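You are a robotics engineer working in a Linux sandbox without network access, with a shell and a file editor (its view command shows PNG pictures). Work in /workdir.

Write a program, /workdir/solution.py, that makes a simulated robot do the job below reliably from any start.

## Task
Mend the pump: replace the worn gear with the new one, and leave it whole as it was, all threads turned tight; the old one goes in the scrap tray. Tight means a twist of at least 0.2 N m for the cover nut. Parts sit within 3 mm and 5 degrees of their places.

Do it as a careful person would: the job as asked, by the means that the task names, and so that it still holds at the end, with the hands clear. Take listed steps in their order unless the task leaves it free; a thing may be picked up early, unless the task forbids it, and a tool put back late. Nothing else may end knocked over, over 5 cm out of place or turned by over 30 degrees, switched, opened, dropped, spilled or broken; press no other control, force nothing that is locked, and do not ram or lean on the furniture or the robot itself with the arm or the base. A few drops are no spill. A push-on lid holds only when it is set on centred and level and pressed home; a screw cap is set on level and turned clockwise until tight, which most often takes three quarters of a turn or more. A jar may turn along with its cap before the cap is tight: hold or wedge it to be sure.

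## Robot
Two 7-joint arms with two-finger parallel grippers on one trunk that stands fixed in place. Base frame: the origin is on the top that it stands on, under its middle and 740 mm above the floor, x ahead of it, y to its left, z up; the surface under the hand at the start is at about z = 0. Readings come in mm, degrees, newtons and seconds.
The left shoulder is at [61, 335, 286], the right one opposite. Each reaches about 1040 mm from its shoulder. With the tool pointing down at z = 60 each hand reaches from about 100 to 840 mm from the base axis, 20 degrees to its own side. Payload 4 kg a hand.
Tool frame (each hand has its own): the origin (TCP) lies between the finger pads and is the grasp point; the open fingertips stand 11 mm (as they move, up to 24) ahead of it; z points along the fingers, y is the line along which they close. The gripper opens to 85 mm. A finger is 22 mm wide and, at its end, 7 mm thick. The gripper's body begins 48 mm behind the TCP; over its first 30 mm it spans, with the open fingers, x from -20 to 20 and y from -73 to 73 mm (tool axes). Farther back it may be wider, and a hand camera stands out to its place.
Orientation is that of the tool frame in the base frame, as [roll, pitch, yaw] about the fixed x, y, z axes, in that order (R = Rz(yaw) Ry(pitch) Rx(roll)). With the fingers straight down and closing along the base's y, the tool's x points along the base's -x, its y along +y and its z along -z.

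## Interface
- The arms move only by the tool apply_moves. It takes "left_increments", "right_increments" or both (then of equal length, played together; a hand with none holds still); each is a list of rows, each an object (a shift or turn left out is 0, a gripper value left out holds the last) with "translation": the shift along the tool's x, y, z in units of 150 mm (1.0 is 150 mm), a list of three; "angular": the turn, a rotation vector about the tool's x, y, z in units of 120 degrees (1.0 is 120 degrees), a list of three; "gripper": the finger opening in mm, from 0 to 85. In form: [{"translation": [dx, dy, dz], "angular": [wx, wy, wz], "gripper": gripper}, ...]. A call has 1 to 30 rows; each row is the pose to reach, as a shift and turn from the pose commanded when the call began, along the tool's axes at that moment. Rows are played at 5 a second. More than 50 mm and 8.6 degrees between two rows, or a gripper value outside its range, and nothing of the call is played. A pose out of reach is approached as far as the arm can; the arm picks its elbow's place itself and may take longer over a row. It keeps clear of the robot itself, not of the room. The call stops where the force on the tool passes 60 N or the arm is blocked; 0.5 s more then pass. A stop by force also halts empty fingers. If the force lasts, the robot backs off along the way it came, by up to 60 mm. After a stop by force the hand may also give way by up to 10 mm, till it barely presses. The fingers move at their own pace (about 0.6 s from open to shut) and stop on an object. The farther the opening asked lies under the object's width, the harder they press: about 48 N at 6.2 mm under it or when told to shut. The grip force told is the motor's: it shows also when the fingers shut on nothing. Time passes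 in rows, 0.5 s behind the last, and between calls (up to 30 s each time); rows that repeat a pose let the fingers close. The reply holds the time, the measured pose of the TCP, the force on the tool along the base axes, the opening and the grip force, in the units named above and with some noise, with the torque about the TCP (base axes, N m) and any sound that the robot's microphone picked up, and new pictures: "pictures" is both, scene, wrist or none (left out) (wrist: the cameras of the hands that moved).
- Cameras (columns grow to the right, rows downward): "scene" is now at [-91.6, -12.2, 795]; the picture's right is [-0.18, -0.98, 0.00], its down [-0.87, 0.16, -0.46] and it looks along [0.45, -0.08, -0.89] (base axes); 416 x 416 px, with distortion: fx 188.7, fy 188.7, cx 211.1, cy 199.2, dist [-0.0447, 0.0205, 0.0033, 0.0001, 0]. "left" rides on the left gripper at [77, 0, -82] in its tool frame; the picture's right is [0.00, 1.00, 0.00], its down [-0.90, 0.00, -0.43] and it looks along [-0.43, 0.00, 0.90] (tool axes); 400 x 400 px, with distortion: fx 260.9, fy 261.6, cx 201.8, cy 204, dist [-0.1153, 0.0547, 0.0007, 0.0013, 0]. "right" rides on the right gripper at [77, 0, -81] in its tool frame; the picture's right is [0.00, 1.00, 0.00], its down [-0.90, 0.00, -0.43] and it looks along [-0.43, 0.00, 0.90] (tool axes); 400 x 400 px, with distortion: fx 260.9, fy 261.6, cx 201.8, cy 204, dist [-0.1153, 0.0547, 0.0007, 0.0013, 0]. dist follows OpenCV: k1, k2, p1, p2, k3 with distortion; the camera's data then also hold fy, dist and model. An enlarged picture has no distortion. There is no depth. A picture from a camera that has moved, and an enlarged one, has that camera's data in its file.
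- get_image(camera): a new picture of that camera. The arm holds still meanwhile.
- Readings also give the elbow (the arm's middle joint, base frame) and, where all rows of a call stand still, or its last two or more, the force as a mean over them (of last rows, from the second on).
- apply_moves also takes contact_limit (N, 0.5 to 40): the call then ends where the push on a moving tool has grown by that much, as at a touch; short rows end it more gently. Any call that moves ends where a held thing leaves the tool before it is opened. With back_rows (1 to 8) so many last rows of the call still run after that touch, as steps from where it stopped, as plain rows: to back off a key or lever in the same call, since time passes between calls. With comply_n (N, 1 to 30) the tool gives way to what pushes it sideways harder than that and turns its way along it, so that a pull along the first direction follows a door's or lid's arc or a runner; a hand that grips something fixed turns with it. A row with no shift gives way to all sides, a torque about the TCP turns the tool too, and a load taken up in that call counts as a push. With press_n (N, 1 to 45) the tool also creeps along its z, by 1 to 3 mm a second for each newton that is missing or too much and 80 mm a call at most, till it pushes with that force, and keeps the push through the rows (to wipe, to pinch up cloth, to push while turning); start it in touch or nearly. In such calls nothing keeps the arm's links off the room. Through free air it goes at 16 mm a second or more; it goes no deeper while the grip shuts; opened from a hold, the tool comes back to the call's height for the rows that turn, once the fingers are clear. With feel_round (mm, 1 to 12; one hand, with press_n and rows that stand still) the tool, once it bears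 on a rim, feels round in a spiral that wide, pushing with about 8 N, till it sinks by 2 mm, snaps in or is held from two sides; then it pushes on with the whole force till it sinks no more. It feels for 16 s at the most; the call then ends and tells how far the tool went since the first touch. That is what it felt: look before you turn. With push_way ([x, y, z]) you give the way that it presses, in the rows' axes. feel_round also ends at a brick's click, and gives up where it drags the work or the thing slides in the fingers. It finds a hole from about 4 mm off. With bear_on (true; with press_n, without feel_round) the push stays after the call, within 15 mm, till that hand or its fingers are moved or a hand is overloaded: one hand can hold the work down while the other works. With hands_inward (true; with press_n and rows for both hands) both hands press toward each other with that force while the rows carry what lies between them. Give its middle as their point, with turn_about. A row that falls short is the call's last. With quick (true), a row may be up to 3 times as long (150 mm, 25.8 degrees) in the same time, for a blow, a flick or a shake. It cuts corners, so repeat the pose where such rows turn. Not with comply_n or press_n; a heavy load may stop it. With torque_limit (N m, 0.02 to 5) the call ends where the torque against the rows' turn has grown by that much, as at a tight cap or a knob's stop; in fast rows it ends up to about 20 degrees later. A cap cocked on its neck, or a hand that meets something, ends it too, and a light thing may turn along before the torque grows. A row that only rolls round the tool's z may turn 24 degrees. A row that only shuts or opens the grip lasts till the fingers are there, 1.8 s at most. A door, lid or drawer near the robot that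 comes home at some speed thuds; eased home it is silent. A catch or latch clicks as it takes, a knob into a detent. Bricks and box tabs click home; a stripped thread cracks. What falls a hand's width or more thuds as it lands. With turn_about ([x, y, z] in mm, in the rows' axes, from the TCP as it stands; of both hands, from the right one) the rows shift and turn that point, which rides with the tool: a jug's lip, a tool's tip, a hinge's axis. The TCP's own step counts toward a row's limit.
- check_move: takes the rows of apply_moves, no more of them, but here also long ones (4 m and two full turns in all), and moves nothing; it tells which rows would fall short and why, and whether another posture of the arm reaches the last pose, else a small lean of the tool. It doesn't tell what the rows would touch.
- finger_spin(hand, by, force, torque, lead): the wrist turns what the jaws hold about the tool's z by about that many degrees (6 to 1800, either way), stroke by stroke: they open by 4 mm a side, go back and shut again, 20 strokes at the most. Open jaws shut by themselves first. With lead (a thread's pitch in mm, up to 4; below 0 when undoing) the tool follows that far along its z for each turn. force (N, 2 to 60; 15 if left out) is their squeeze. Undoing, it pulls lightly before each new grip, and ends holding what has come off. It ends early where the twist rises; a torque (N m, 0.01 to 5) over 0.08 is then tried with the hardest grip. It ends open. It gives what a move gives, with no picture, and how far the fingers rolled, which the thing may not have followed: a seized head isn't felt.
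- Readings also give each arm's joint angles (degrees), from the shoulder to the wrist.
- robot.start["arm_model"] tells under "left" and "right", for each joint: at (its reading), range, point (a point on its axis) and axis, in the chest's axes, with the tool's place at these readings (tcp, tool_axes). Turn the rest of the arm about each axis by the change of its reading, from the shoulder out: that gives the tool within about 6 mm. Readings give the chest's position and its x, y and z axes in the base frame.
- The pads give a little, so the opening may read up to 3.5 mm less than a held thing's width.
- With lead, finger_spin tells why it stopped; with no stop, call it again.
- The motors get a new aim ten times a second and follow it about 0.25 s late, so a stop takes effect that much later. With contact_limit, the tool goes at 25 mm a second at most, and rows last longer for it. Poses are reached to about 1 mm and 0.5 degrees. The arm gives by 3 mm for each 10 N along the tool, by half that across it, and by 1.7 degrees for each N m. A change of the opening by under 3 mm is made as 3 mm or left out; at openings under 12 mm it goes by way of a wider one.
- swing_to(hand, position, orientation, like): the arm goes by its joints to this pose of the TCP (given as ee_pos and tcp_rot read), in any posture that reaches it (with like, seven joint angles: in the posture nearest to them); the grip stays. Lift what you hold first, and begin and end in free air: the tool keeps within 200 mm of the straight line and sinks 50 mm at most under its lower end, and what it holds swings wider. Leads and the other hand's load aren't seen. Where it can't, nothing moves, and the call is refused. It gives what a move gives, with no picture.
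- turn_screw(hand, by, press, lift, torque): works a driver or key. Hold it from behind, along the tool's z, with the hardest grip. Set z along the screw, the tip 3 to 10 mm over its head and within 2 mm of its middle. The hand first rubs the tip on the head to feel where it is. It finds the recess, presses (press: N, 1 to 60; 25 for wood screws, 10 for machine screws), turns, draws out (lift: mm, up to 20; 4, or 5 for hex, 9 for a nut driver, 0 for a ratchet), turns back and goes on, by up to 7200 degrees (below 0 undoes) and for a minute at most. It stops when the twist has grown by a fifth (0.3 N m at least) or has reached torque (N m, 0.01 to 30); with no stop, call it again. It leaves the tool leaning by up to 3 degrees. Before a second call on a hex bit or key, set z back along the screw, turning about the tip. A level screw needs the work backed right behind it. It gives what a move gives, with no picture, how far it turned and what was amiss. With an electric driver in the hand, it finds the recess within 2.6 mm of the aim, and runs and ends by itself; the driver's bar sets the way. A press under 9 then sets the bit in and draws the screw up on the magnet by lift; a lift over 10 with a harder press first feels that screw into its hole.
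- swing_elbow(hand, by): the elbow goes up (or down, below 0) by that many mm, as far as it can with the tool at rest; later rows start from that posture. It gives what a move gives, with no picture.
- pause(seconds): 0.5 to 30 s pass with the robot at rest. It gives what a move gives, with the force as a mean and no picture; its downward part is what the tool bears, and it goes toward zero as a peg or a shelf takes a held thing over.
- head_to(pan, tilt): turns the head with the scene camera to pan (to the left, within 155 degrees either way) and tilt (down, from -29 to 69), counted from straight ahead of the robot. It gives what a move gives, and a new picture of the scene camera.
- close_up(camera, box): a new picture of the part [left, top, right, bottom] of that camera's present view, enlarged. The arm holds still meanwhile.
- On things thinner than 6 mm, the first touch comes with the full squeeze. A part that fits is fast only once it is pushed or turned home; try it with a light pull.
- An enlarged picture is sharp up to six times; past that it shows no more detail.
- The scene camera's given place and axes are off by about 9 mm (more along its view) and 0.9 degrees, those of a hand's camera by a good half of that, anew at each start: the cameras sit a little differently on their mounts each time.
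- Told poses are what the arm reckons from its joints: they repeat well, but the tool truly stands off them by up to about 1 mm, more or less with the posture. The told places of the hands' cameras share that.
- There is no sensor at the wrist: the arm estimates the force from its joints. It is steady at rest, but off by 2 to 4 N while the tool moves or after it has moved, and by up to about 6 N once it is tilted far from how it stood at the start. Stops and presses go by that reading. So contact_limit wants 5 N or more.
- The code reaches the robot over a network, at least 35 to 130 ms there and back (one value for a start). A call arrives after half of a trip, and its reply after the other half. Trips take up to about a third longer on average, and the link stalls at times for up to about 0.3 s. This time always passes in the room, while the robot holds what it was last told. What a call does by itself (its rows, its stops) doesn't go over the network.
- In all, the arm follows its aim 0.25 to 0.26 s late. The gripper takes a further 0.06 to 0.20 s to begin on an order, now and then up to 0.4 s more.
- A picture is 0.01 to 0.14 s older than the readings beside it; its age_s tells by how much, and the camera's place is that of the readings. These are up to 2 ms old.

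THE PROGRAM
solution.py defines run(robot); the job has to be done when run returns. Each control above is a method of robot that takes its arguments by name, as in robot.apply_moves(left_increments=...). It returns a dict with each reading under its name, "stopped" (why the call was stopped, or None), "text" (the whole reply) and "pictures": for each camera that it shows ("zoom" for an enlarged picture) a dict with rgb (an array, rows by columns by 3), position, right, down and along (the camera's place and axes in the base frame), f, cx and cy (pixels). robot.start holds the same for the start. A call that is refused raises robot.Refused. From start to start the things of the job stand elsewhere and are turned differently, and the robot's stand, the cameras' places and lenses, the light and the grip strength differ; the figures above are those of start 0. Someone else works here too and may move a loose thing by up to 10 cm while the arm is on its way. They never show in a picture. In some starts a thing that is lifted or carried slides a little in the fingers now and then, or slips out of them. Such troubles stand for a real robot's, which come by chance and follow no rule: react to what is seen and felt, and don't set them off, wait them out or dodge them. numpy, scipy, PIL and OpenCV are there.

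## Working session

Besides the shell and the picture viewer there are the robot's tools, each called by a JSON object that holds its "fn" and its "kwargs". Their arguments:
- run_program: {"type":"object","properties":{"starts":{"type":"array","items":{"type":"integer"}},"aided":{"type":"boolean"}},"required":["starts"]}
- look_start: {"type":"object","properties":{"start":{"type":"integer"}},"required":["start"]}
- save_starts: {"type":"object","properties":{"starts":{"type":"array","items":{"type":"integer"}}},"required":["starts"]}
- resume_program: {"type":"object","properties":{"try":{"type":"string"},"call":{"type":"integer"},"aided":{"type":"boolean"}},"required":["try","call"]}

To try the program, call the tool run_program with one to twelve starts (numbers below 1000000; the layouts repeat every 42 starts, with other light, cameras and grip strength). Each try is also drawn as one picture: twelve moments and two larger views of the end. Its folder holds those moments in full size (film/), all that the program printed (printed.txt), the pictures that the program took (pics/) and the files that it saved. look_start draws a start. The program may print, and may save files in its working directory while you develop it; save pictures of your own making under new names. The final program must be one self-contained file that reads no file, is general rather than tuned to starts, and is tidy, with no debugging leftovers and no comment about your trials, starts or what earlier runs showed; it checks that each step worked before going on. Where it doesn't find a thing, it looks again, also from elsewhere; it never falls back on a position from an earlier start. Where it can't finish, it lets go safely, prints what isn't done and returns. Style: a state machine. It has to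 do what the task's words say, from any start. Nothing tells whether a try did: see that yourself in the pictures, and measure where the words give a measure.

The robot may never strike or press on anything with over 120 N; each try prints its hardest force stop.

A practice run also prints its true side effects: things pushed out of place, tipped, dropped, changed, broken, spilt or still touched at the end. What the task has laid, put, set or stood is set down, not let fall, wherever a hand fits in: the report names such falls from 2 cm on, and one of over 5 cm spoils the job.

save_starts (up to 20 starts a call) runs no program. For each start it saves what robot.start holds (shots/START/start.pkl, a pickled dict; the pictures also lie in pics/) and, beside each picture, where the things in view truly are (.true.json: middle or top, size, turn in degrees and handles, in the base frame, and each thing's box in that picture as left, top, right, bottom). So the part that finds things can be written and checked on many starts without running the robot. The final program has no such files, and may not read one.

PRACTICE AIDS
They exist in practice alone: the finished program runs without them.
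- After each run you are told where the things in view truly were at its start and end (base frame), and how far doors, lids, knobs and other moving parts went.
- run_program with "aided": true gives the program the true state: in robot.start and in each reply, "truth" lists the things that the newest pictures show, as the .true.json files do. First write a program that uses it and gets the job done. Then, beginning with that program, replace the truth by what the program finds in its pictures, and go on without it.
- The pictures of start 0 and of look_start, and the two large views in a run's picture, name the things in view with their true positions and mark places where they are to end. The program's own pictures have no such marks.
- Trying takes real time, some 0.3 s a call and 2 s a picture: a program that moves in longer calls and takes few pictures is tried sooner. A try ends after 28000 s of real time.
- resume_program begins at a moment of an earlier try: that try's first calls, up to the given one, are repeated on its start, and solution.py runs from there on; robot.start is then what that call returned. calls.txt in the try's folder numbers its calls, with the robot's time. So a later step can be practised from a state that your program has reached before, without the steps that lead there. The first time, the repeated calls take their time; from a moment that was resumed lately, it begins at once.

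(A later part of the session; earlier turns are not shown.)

```bash
cd /workdir; ls; ls runs | tail -30; cat runs/019_start5/log.txt | cut -c1-220 | tail -150
```

```text
dev
log.txt
pics
runs
shots
solution.py
src
start0
016_start22
016_start26
016_start29
016_start39
016_start41
016_start5
017_start0
017_start1
017_start10
017_start26
017_start29
017_start41
018_start0
018_start1
018_start10
018_start26
018_start29
018_start41
019_start2
019_start22
019_start27
019_start3
019_start30
019_start39
019_start4
019_start41
019_start43
019_start5
019_start6
019_start7
[   0] SURVEY 0 call None
[  17]   survey pump [528.1 -94.7   0. ] y0.3 t0.0 leaflet [471.3 209.8   0. ] y0.2 t0.0 tray [ 880.8 -104.2    0. ] y0.0 t0.0 right
[  17] MEASURE_PUMP 0 call 12
[  30]   calibrate right [ 2.4 -4.5  6.3] [0.1, -0.94, 1.5] pump [510.1 -88.    0. ] y-1.6 t0.0
[  30] FIND_NEW_GEAR 0 call 24
[  46]   measure new gear [ 107.7 -213.9   15. ] True [16, 18] 0.57 [  96.9 -199.4   -0. ] y112.9 t0.0 err [ 0.9  0.6 -0.5] dyaw -2.1 ttilt 0
[  46] UNDO_NUT 0 call 38
[  62]   check cover nut [20] 0.84 [463.8 -88.9  60. ] y-1.6 t0.0 err [-0.2 -1.9  0.5] dyaw -1.6 ttilt 0
[  62] Setback while undoing the cover nuts: the nut is not seen on its stud.
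[  70]   measure cover nut [460.6 -81.9  15. ] False [23, 25] 0.33 [463.8 -88.9  60. ] y-1.6 t0.0 err [-0.2 -1.9  0.5] dyaw -1.6 ttilt 0
[  84]   measure cover nut [ 527.9 -103.3   15. ] True [29, 31] 0.75 [465.8 -87.3  58.3] y-1.6 t1.0 err [ 1.9 -0.1 -1.2] dyaw -1.6 ttilt 0
[  90]   check cover nut [33] 0.87 [464.  -88.1  58.3] y-1.7 t0.0 err [-0.  -1.1 -1.2] dyaw -1.7 ttilt 0
[ 196]   free? True err [-0.  -2.1 -1.7] dyaw 1.3 ttilt 1
[ 202] PARK_NUT 0 call 112
[ 205]   spot cover nut [498.   32.9] view 34
[ 212]   lowered lean 0 short 8.2
[ 212]   check cover nut [36] 0.84 [498.  32.  -0.] y-41.7 t0.0 err [-0.  -0.  -0.5] dyaw 3.3 ttilt 0
[ 212] UNDO_NUT 1 call 123
[ 221]   check cover nut [38] 0.84 [555.8 -88.9  60. ] y-1.6 t0.0 err [-0.2 -1.9  0.5] dyaw -1.6 ttilt 0
[ 308]   free? False err [-0.2 -1.9  0.3] dyaw -6.6 ttilt 0
[ 322]   free? True err [-0.2 -1.9  0.2] dyaw 6.4 ttilt 1
[ 328] PARK_NUT 1 call 166
[ 332]   spot cover nut [ 521.8 -208. ] view 39
[ 338]   lowered lean 0 short 8.5
[ 338]   check cover nut [41] 0.79 [ 523.2 -207.1   -0. ] y-61.6 t0.0 err [-0.8 -0.1 -0.5] dyaw 4.4 ttilt 0
[ 338] PARK_COVER 0 call 177
[ 342]   spot cover [330.2 -82.6] view 42
[ 346]   check cover [44] 0.77 [511.6 -87.8  50.9] y-1.6 t0.0 err [ 1.6 -0.8 -0.1] dyaw -1.6 ttilt 0
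[ 354]   take cover ('right', 'lean 0 gap 27.9') 2
[ 362]   lowered lean 0 short 8.7
[ 362]   check cover [46] 0.84 [329.6 -81.9   0. ] y-2.0 t0.0 err [0.6 0.1 0. ] dyaw -1.0 ttilt 0
[ 362] LOOK_INSIDE 0 call 197
[ 364] SCRAP_WORN_GEAR 0 call 201
[ 374]   measure scrap tray [ 855.3 -100.1   15. ] True [51, 53] 1.00 [850.5 -99.1  -0. ] y-1.6 t0.0 err [ 0.5 -2.1 -0. ] dyaw -1.6 ttilt 0
[ 379]   check worn gear [55] 0.96 [526.7 -88.3  25.5] y16.3 t0.0 err [ 1.7 -1.3 -0. ] dyaw -1.7 ttilt 0
[ 386]   take worn gear ('right', 'lean 0 gap 12.0') 9
[ 389]   check scrap tray [57] 0.83 [851.4 -97.9  -0. ] y-1.4 t0.0 err [ 1.4 -0.9 -0. ] dyaw -1.4 ttilt 0
[ 395]   lowered lean 24 short 8.1
[ 397]   check scrap tray [60] 0.79 [851. -97.  -0.] y-1.6 t0.0 err [ 1. -0. -0.] dyaw -1.6 ttilt 0
[ 397] FIT_NEW_GEAR 0 call 234
[ 401]   check drive gear [63] 0.94 [495.1 -89.4  25.5] y-1.6 t0.0 err [ 0.1 -2.4 -0. ] dyaw -1.6 ttilt 0
[ 401]   take new gear None 10
[ 404]   spot new gear [ 358.8 -160.2] view 64
[ 408]   check new gear [66] 0.89 [  96.9 -198.8   -0. ] y112.9 t0.0 err [ 0.9  1.2 -0.5] dyaw -2.1 ttilt 0
[ 414]   take new gear ('right', 'lean 28 gap 36.0') 429
[ 422]   lowered lean 28 short 8.0
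[ 422]   check new gear [68] 0.90 [ 359.  -161.6    0. ] y58.3 t0.0 err [ 2.  -1.6 -0.5] dyaw -1.7 ttilt 0
[ 425]   check drive gear [71] 0.98 [496.8 -88.5  25.5] y-1.5 t0.0 err [ 1.8 -1.5 -0. ] dyaw -1.5 ttilt 0
[ 427]   check new gear [73] 0.92 [ 358.1 -160.1    0. ] y58.5 t0.0 err [ 1.1 -0.1 -0.5] dyaw -1.5 ttilt 0
[ 433]   take new gear ('right', 'lean 0 gap 12.0') 10
[ 435]   hold new gear [75] 0.87 [ 0.5 -0.3 50.7] tilt 0.5 err [ 2.3 -0.8 -0. ] dyaw -1.8 ttilt 1
[ 439]   push_home True [ 0.5 -0.1 -0.3] err [ 2.2 -0.4 -0.3] dyaw -1.6 ttilt 0
[ 442]   check new gear [77] 0.87 [526.9 -87.5  25.5] y16.2 t0.0 err [ 0.9 -0.5 -0. ] dyaw -1.8 ttilt 0
[ 442] FIT_COVER 0 call 281
[ 444]   check cover [79] 0.80 [330.5 -82.2  -0. ] y-2.2 t0.0 err [ 1.5 -0.2 -0. ] dyaw -1.2 ttilt 0
[ 450]   take cover ('right', 'lean 0 gap 27.9') 2
[ 453]   hold cover [81] 0.80 [-0.3 -0.1 33.2] tilt 0.2 err [ 2.6 -0.6 -0.2] dyaw -1.4 ttilt 0
[ 457]   push_home True [ 0.2 -0.1 -0.7] err [ 1.2 -0.4 -0.8] dyaw -0.8 ttilt 0
[ 460]   check cover [83] 0.77 [512.1 -87.3  50.9] y-2.3 t0.0 err [ 1.1 -0.3 -0.1] dyaw -1.3 ttilt 0
[ 460] START_NUT 0 call 299
[ 462]   check cover nut [85] 0.93 [499.5  31.5  -0. ] y-41.7 t0.0 err [ 1.5 -0.5 -0.5] dyaw 3.3 ttilt 0
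[ 468]   take cover nut ('right', 'lean 0 gap 26.7') 24
[ 470]   hold cover nut [87] 0.90 [-0.3  0.  29.7] tilt 0.3 err [ 0.6 -0.8 -1.5] dyaw 3.3 ttilt 1
[ 473]   push_home True [-1.3 -0.2 -1. ] err [ 0.9 -0.8 -0.5] dyaw 3.4 ttilt 0
[ 475]   check cover nut [89] 0.94 [464.9 -87.3  66. ] y-46.6 t0.0 err [ 0.9 -0.3  0.5] dyaw 3.4 ttilt 0
[ 475] TIGHTEN_NUT 0 call 317
[ 481]   check cover nut [91] 0.85 [462.8 -87.8  66. ] y-46.7 t0.0 err [-1.2 -0.8  0.5] dyaw 3.3 ttilt 0
[ 569]     apply_moves ['torque_limit'] ['stopped in row 6 (right hand): the torque grew by the amount asked; the commanded pose is now the measured one']
[ 581]     finger_spin ['hand', 'by', 'force', 'torque', 'lead'] ['fingers rolled: 1.0', 'strokes: 2', 'stopped: the twist at the wrist rose to the torque asked for']
[ 593]     finger_spin ['hand', 'by', 'force', 'torque', 'lead'] ['fingers rolled: 1.0', 'strokes: 2', 'stopped: the twist at the wrist rose to the torque asked for']
[ 601]   measure cover nut [461.7 -93.6  15. ] True [94, 96] 0.93 [466.3 -86.7  57.5] y-1.7 t0.6 err [ 2.4  0.1 -2. ] dyaw 6.3 ttilt 0
[ 601] START_NUT 1 call 365
[ 604]   check cover nut [98] 0.93 [ 525.  -206.9   -0. ] y-61.6 t0.0 err [ 1.   0.1 -0.5] dyaw 4.4 ttilt 0
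[ 610]   take cover nut ('right', 'lean 0 gap 26.4') 24
[ 612]   hold cover nut [100] 0.94 [-0.7 -0.1 30.2] tilt 0.7 err [ 0.8  0.1 -0.1] dyaw 4.1 ttilt 0
[ 619]     apply_moves ['press_n', 'feel_round', 'push_way'] ['the right tool went since the first touch: [-0.3, 2.6, -10.0]', 'stopped in row 2 (right hand): it sank and bears again, or is held from two sides; the comma
[ 619]   push_home True [ 0.4  2.9 -1.1] err [ 0.9 -0.6 -0.6] dyaw 1.2 ttilt 0
[ 622]   check cover nut [102] 0.87 [557.2 -88.   66. ] y-91.7 t0.0 err [ 1.2 -1.   0.5] dyaw 1.3 ttilt 0
[ 622] TIGHTEN_NUT 1 call 384
[ 628]   check cover nut [104] 0.82 [554.7 -87.4  66. ] y-91.7 t0.0 err [-1.3 -0.4  0.5] dyaw 1.3 ttilt 0
[ 722]     apply_moves ['torque_limit'] ['stopped in row 6 (right hand): the torque grew by the amount asked; the commanded pose is now the measured one']
[ 733]     finger_spin ['hand', 'by', 'force', 'torque', 'lead'] ['fingers rolled: 1.0', 'strokes: 2', 'stopped: the twist at the wrist rose to the torque asked for']
[ 745]     finger_spin ['hand', 'by', 'force', 'torque', 'lead'] ['fingers rolled: 1.0', 'strokes: 2', 'stopped: the twist at the wrist rose to the torque asked for']
[ 752]   measure cover nut [553.1 -91.5  15. ] True [107, 109] 0.95 [558.5 -88.5  58.5] y-1.7 t1.1 err [ 2.7 -1.7 -1. ] dyaw -5.7 ttilt 0
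[ 752] Setback while tightening the cover nuts: the nut got tight before it was down on the cover.
[ 758] START_NUT 1 call 435
[ 760]   check cover nut [111] 0.30 [561.1 -88.1  58.5] y-1.7 t1.1 err [ 5.3 -1.3 -1. ] dyaw -5.7 ttilt 0
[ 760] Setback while putting the cover nuts on: the cover nut is no longer where it was.
[ 769]   measure cover nut [551.6 -86.7  15. ] True [114, 116] 0.90 [556.3 -89.5  59.1] y0.0 t0.6 err [ 0.3 -2.6 -0.4] dyaw -4.0 ttilt 0
[ 772]   check cover nut [118] 0.97 [556.8 -88.2  59.1] y0.1 t0.0 err [ 0.8 -1.2 -0.4] dyaw -3.9 ttilt 0
[ 779] Setback while putting the cover nuts on: the cover nut does not come off.
[ 792]   measure cover nut [553.  -86.6  15. ] True [121, 123] 0.90 [556.6 -89.5  59.3] y0.0 t0.8 err [ 0.6 -2.7 -0.2] dyaw -5.0 ttilt 0
[ 792] TIGHTEN_NUT 1 call 478
[ 799]   check cover nut [125] 0.87 [555.3 -87.7  59.3] y-0.1 t0.0 err [-0.7 -0.7 -0.2] dyaw -5.1 ttilt 0
[ 805]     apply_moves ['torque_limit'] ['stopped in row 1 (right hand): the torque grew by the amount asked; the commanded pose is now the measured one']
[ 816]     finger_spin ['hand', 'by', 'force', 'torque', 'lead'] ['fingers rolled: 1.0', 'strokes: 2', 'stopped: the twist at the wrist rose to the torque asked for']
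[ 833]     finger_spin ['hand', 'by', 'force', 'torque', 'lead'] ['fingers rolled: 90.0', 'strokes: 3']
[ 838]     apply_moves ['torque_limit'] ['stopped in row 2 (right hand): the torque grew by the amount asked; the commanded pose is now the measured one']
[ 853]     finger_spin ['hand', 'by', 'force', 'torque', 'lead'] ['fingers rolled: 43.0', 'strokes: 2', 'stopped: the twist at the wrist rose to the torque asked for']
[ 867]     finger_spin ['hand', 'by', 'force', 'torque', 'lead'] ['fingers rolled: 42.0', 'strokes: 2', 'stopped: the twist at the wrist rose to the torque asked for']
[ 875]   measure cover nut [557.9 -93.9  15. ] True [128, 130] 0.97 [557.7 -86.9  56.7] y-1.7 t1.8 err [ 1.9  0.4 -2.8] dyaw -2.7 ttilt 0
[ 875] Setback while tightening the cover nuts: the nut got tight before it was down on the cover.
[ 875] cpu 45 s, 131 pictures
```

```bash
cd /workdir; wc -l src/*.py; cat src/h_job.py
```

```text
  211 src/a_geom.py
  128 src/b_shapes.py
  196 src/c_view.py
  193 src/d_find.py
  251 src/e_arm.py
  128 src/f_parts.py
  533 src/g_cell.py
  339 src/h_job.py
 1979 total


# ---------------------------------------------------------------------------
# The job
# ---------------------------------------------------------------------------

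class State(enum.Enum):
    SURVEY = "finding the pump"
    MEASURE_PUMP = "measuring the pump"
    FIND_NEW_GEAR = "finding the new gear"
    UNDO_NUT = "undoing the cover nuts"
    PARK_NUT = "laying the cover nuts aside"
    PARK_COVER = "taking the cover off"
    LOOK_INSIDE = "finding the worn gear"
    SCRAP_WORN_GEAR = "putting the worn gear into the scrap tray"
    FIT_NEW_GEAR = "putting the new gear in"
    FIT_COVER = "putting the cover on"
    START_NUT = "putting the cover nuts on"
    TIGHTEN_NUT = "tightening the cover nuts"
    INSPECT = "looking the pump over"
    DONE = "done"


MOST_VISITS = 12
TURNING_GRIP = Grip(38, 26.5, 42)
TIGHT_TORQUES = (0.45, 0.45, 0.38, 0.32)


class Job:
    """A state machine. Each state looks whether its aim is met, and else does one step toward it."""

    def __init__(self, robot):
        self.bench = Bench(robot)
        self.stud, self.pocket, self.scrapping_arm = 0, 0, None

    def run(self):
        state, visits = State.SURVEY, collections.Counter()
        while state is not State.DONE:
            visits[state, self.stud] += 1
            if visits[state, self.stud] > MOST_VISITS:
                return self.give_up(state)
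            try:
                state = getattr(self, state.name.lower())()
            except Setback as setback:
                print(f"Setback while {state.value}: {setback}.")
                self.recover()
        print("The pump is mended.")

    def give_up(self, state):
        self.recover()
        with contextlib.suppress(Setback):
            for arm in self.bench.arms:
                self.bench.rise(arm, REST_HEIGHT)
        states = list(State)
        print("Not done:", "; ".join(left.value for left in states[states.index(state):-1]) + ".")

    def recover(self):
        """Empties the hands without letting anything fall, and lifts them clear."""
        bench = self.bench
        for arm in bench.arms:
            with contextlib.suppress(Setback):
                bench.link.call("pause", seconds=0.5)
                arm.aim = arm.pose
                arm.mind_load(None)
                if arm.held:
                    bench.lift(arm)
                    bench.set_aside(arm.held, arm)
            with contextlib.suppress(Setback):
                if arm.held:
                    arm.held.sure = False
                    arm.feel_to(shift(z=-arm.held.pose[2, 3] - 10) @ arm.aim, PUSH)
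            with contextlib.suppress(Setback):
                if arm.held or arm.reading("finger_force") > 5:
                    arm.let_go(min(85.0, max(arm.gap + 16, 30.0)))
                bench.rise(arm, 170)

    # Seats

    @property
    def nut(self):
        return self.bench.nuts[self.stud]

    def nut_seat(self, height=NUT_SEAT):
        return shift(STUDS[self.stud], 0, height)

    def nut_is_on_stud(self):
        return self.bench.sits_at(self.nut, self.nut_seat(), THREAD_START - NUT_SEAT + 2.5)

    def is_aside(self, part):
        return not self.bench.over_pump(part.middle)

    # Getting to know the bench

    def survey(self):
        bench, pump = self.bench, None
        for arm in bench.arms:
            bench.rise(arm, REST_HEIGHT - 30)
        for arm in sorted(bench.arms, key=lambda arm: arm.outward * arm.aim[1, 3]):
            bench.rest(arm)
        bench.link.call("head_to", pan=0, tilt=62)
        bench.leaflet = find_leaflet(bench.scene.close_up(bench.scene.shoot(), np.array([480.0, 0, 100]), 520))
        for view in bench.scene_views():
            if pump is None:
                pump = find_pump(view, bench.leaflet_solids())
            if bench.tray.pose is None:
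                bench.tray.pose = next((flat_pose(*point[:2], 0) for point in bench.sightings(bench.tray, view)), None)
            if pump is not None and bench.tray.pose is not None:
                break
        if pump is None:
            raise Setback("the pump is not in view")
        bench.pump = pump
        bench.cover.seen_at(bench.pump @ shift(z=HOUSING_TOP))
        for nut, x in zip(bench.nuts, STUDS):
            nut.seen_at(bench.pump @ shift(x, 0, NUT_SEAT))
        bench.worker = self.scrapping_arm = min(bench.arms, key=self.awkwardness)
        return State.MEASURE_PUMP

    def awkwardness(self, arm):
        def radius(part):
            return norm((spot(part.pose) - arm.shoulder)[:2])

        tray = self.bench.tray
        return (sum(max(0.0, 300 - radius(nut), radius(nut) - 620) for nut in self.bench.nuts)
                + (0.0 if tray.pose is None else 0.1 * radius(tray)))

    def measure_pump(self):
        self.bench.calibrate(self.bench.worker)
        return State.FIND_NEW_GEAR

    def find_new_gear(self):
        self.bench.locate(self.bench.new_gear)
        return State.UNDO_NUT

    # Opening the pump

    def come_to_nut(self, sense):
        """Brings the open fingers round the nut, wound up for a stroke; gives the stroke's angle."""
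        bench, arm = self.bench, self.bench.worker
        for half in (150, 125, 100, 70):
            tool = self.turning_pose(-sense * half)
            if bench.begin([grasp(arm, tool, TURNING_GRIP)], self.nut):
                break
        else:
            raise Setback("the nut is out of reach")
        if not (bench.check(arm, self.nut) and self.nut_is_on_stud()):
            self.nut.sure = False
            raise Setback("the nut is not seen on its stud")
        tool = self.turning_pose(-sense * half)
        arm.slide(shift(z=25) @ tool)
        if arm.feel_to(tool, PUSH) > 3:
            raise Setback("the fingers met something at the nut")
        ends = [half + end for end in (150, 125, 100, 70) if arm.can_follow(arm.rolled(sense * (half + end)))]
        return half, max(ends, default=half)

    def turning_pose(self, twist):
        """The hand on the stud's axis at the nut's height."""
        height = np.clip(self.nut.pose[2, 3], NUT_SEAT, THREAD_START) + TURNING_GRIP.height
        point = spot(self.bench.pump @ self.nut_seat(height))
        return shift(*point) @ turn(z=bearing(point - self.bench.worker.shoulder) + twist) @ FINGERS_DOWN

    def stroke(self, angle, **limits):
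        """Grips the nut and turns it; tells why the turn ended early, or None."""
        arm = self.bench.worker
        arm.grip(TURNING_GRIP.width)
        before = arm.twist()
        why = arm.play(arm.rolled(angle, angle / 360 * THREAD_PITCH), **limits)
        self.nut.pose = shift(z=(arm.twist() - before) / 360 * THREAD_PITCH) @ self.nut.pose
        return why

    def wind_back(self, twist):
        arm = self.bench.worker
        arm.play([arm.aim, *arm.rolled(twist - arm.twist()), self.turning_pose(twist)], TURNING_GRIP.opening)

    def undo_nut(self):
        self.bench.locate(self.nut)
        if self.nut_is_on_stud():
            self.unscrew()
        return State.PARK_NUT

    def unscrew(self):
        """Turns the nut off its thread and lifts it."""
        bench, arm = self.bench, self.bench.worker
        half, angle = self.come_to_nut(1)
        for _ in range(int(12 * 360 / angle)):
            self.stroke(angle)
            if self.nut.pose[2, 3] > THREAD_START - 0.5 and self.nut_is_free():
                break
            self.wind_back(-half)
        else:
            raise Setback("the nut does not come free")
        self.nut.pose = bench.pump @ self.nut_seat(THREAD_START)
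        arm.let_go(TURNING_GRIP.opening)
        arm.slide(shift(z=THREAD_START + COVER_NUT.straight.height + 2 - arm.aim[2, 3]) @ arm.aim)
        self.nut.sure = False
        arm.take_hold(self.nut, COVER_NUT.straight.width)
        bench.lift(arm)

    def nut_is_free(self):
        """Pulls lightly: a nut that is off its thread rises with the hand."""
        arm = self.bench.worker
        aim, height, force = arm.aim, arm.pose[2, 3], arm.reading("contact_force")[2]
        arm.play([shift(z=2.5) @ aim, shift(z=5) @ aim, shift(z=5) @ aim])
        free = arm.pose[2, 3] > height + 3.2 and arm.reading("contact_force")[2] > force - 7
        arm.play([shift(z=2.5) @ aim, aim])
        return free

    def park_nut(self):
        bench = self.bench
        if not bench.holder(self.nut):
            bench.locate(self.nut)
            if self.nut_is_on_stud():
                return State.UNDO_NUT
            if self.is_aside(self.nut):
                self.stud = 1 - self.stud
                return State.UNDO_NUT if self.stud else State.PARK_COVER
        bench.set_aside(self.nut, bench.worker)
        return State.PARK_NUT

    def park_cover(self):
        bench = self.bench
        bench.locate(bench.cover)
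        if self.is_aside(bench.cover):
            return State.LOOK_INSIDE
        bench.set_aside(bench.cover, bench.worker)
        return State.PARK_COVER

    def look_inside(self):
        bench = self.bench
        middle = place(bench.pump, [0, 0, HOUSING_TOP])
        camera, view = bench.look_at(middle, 60)
        view = camera.close_up(view, middle, 50)
        rustiness = [sample(rust(view), view.project(place(bench.pump, at_height(circle(9, x), HOUSING_TOP)))).mean()
                     for x in POCKETS]
        if abs(rustiness[0] - rustiness[1]) < 0.2:
            raise Setback("neither gear looks worn")
        self.pocket = int(np.argmax(rustiness))
        bench.worn_gear.seen_at(bench.pump @ flat_pose(POCKETS[self.pocket], 0, TOOTH_ANGLE / 2, GEAR_SEAT))
        bench.drive_gear.seen_at(bench.pump @ shift(POCKETS[1 - self.pocket], 0, GEAR_SEAT))
        return State.SCRAP_WORN_GEAR

    # Changing the gear

    def scrap_worn_gear(self):
        bench, gear = self.bench, self.bench.worn_gear
        bench.locate(bench.tray)
        if not (bench.is_in_tray(gear) and bench.tray_holds_something()):
            bench.locate(gear)
        if bench.is_in_tray(gear):
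            return State.FIT_NEW_GEAR
        arm = bench.take(gear, bench.grasps(self.scrapping_arm, gear, to_right=False))
        if arm and not bench.put_in_tray(arm):
            self.scrapping_arm = bench.other(arm)
        if not arm or arm.held:
            bench.set_aside(gear, self.scrapping_arm)
        return State.SCRAP_WORN_GEAR

    def fit(self, part, seat, entry):
        """Puts a part on its seat if it can be taken squarely, and else stands it up within reach."""
        bench = self.bench
        heading = yaw_of(bench.pump) if bench.over_pump(part.middle) else None
        if bench.take(part, straight_grasps(bench.worker, part, heading)):
            bench.insert(bench.worker, seat, entry)
        else:
            bench.set_aside(part, bench.worker)

    def fit_new_gear(self):
        bench, gear = self.bench, self.bench.new_gear
        bench.locate(gear)
        if bench.sits_at(gear, shift(POCKETS[self.pocket], 0, GEAR_SEAT)):
            return State.FIT_COVER
        bench.recheck(bench.drive_gear)
        meshing = TOOTH_ANGLE / 2 - yaw_of(inverse(bench.pump) @ bench.drive_gear.pose)
        self.fit(gear, flat_pose(POCKETS[self.pocket], 0, meshing, GEAR_SEAT), HOUSING_TOP)
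        return State.FIT_NEW_GEAR

    # Closing the pump

    def fit_cover(self):
        bench, seat = self.bench, shift(z=HOUSING_TOP)
        bench.locate(bench.cover)
        if bench.sits_at(bench.cover, seat):
            return State.START_NUT
        self.fit(bench.cover, seat, STUD_TOP)
        return State.FIT_COVER

    def start_nut(self):
        self.bench.locate(self.nut)
        if self.nut_is_on_stud():
            return State.TIGHTEN_NUT
        self.fit(self.nut, self.nut_seat(THREAD_START), STUD_TOP)
        return State.START_NUT

    def tighten_nut(self):
        bench, arm = self.bench, self.bench.worker
        bench.locate(self.nut)
        if not self.nut_is_on_stud():
            return State.START_NUT
        half, angle = self.come_to_nut(-1)
        torques = iter(TIGHT_TORQUES)
        for _ in range(int(12 * 360 / angle)):
            overdue = self.nut.pose[2, 3] < NUT_SEAT - 1
            if self.stroke(-angle, torque_limit=0.4) or overdue:
                if self.nut_is_tight(next(torques, TIGHT_TORQUES[-1]) if overdue else TIGHT_TORQUES[0]):
                    break
            self.wind_back(half)
        else:
            raise Setback("the nut does not get tight")
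        arm.set_gap(TURNING_GRIP.opening)
        bench.back_off(arm)
        self.nut.pose, self.nut.sure = bench.pump @ self.nut_seat(), False
        bench.locate(self.nut)
        if not bench.sits_at(self.nut, self.nut_seat()):
            if self.nut_is_on_stud():
                self.unscrew()
            raise Setback("the nut got tight before it was down on the cover")
        self.stud = 1 - self.stud
        return State.START_NUT if self.stud else State.INSPECT

    def nut_is_tight(self, torque):
        """Tight means that the twist rises to the torque twice running."""
        arm = self.bench.worker
        for _ in range(2):
            reply = self.bench.link.call("finger_spin", hand=arm.side, by=90, force=25, torque=torque, lead=THREAD_PITCH)
            arm.aim = arm.pose
            if "torque" not in (reply["stopped"] or ""):
                return False
        return True

    def inspect(self):
        bench = self.bench
        if not (bench.recheck(bench.cover) and bench.sits_at(bench.cover, shift(z=HOUSING_TOP))):
            raise Setback("the cover is not seen on its seat")
        for arm in bench.arms:
            bench.rise(arm, REST_HEIGHT - 100)
        return State.DONE


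def run(robot):
    Job(robot).run()
```

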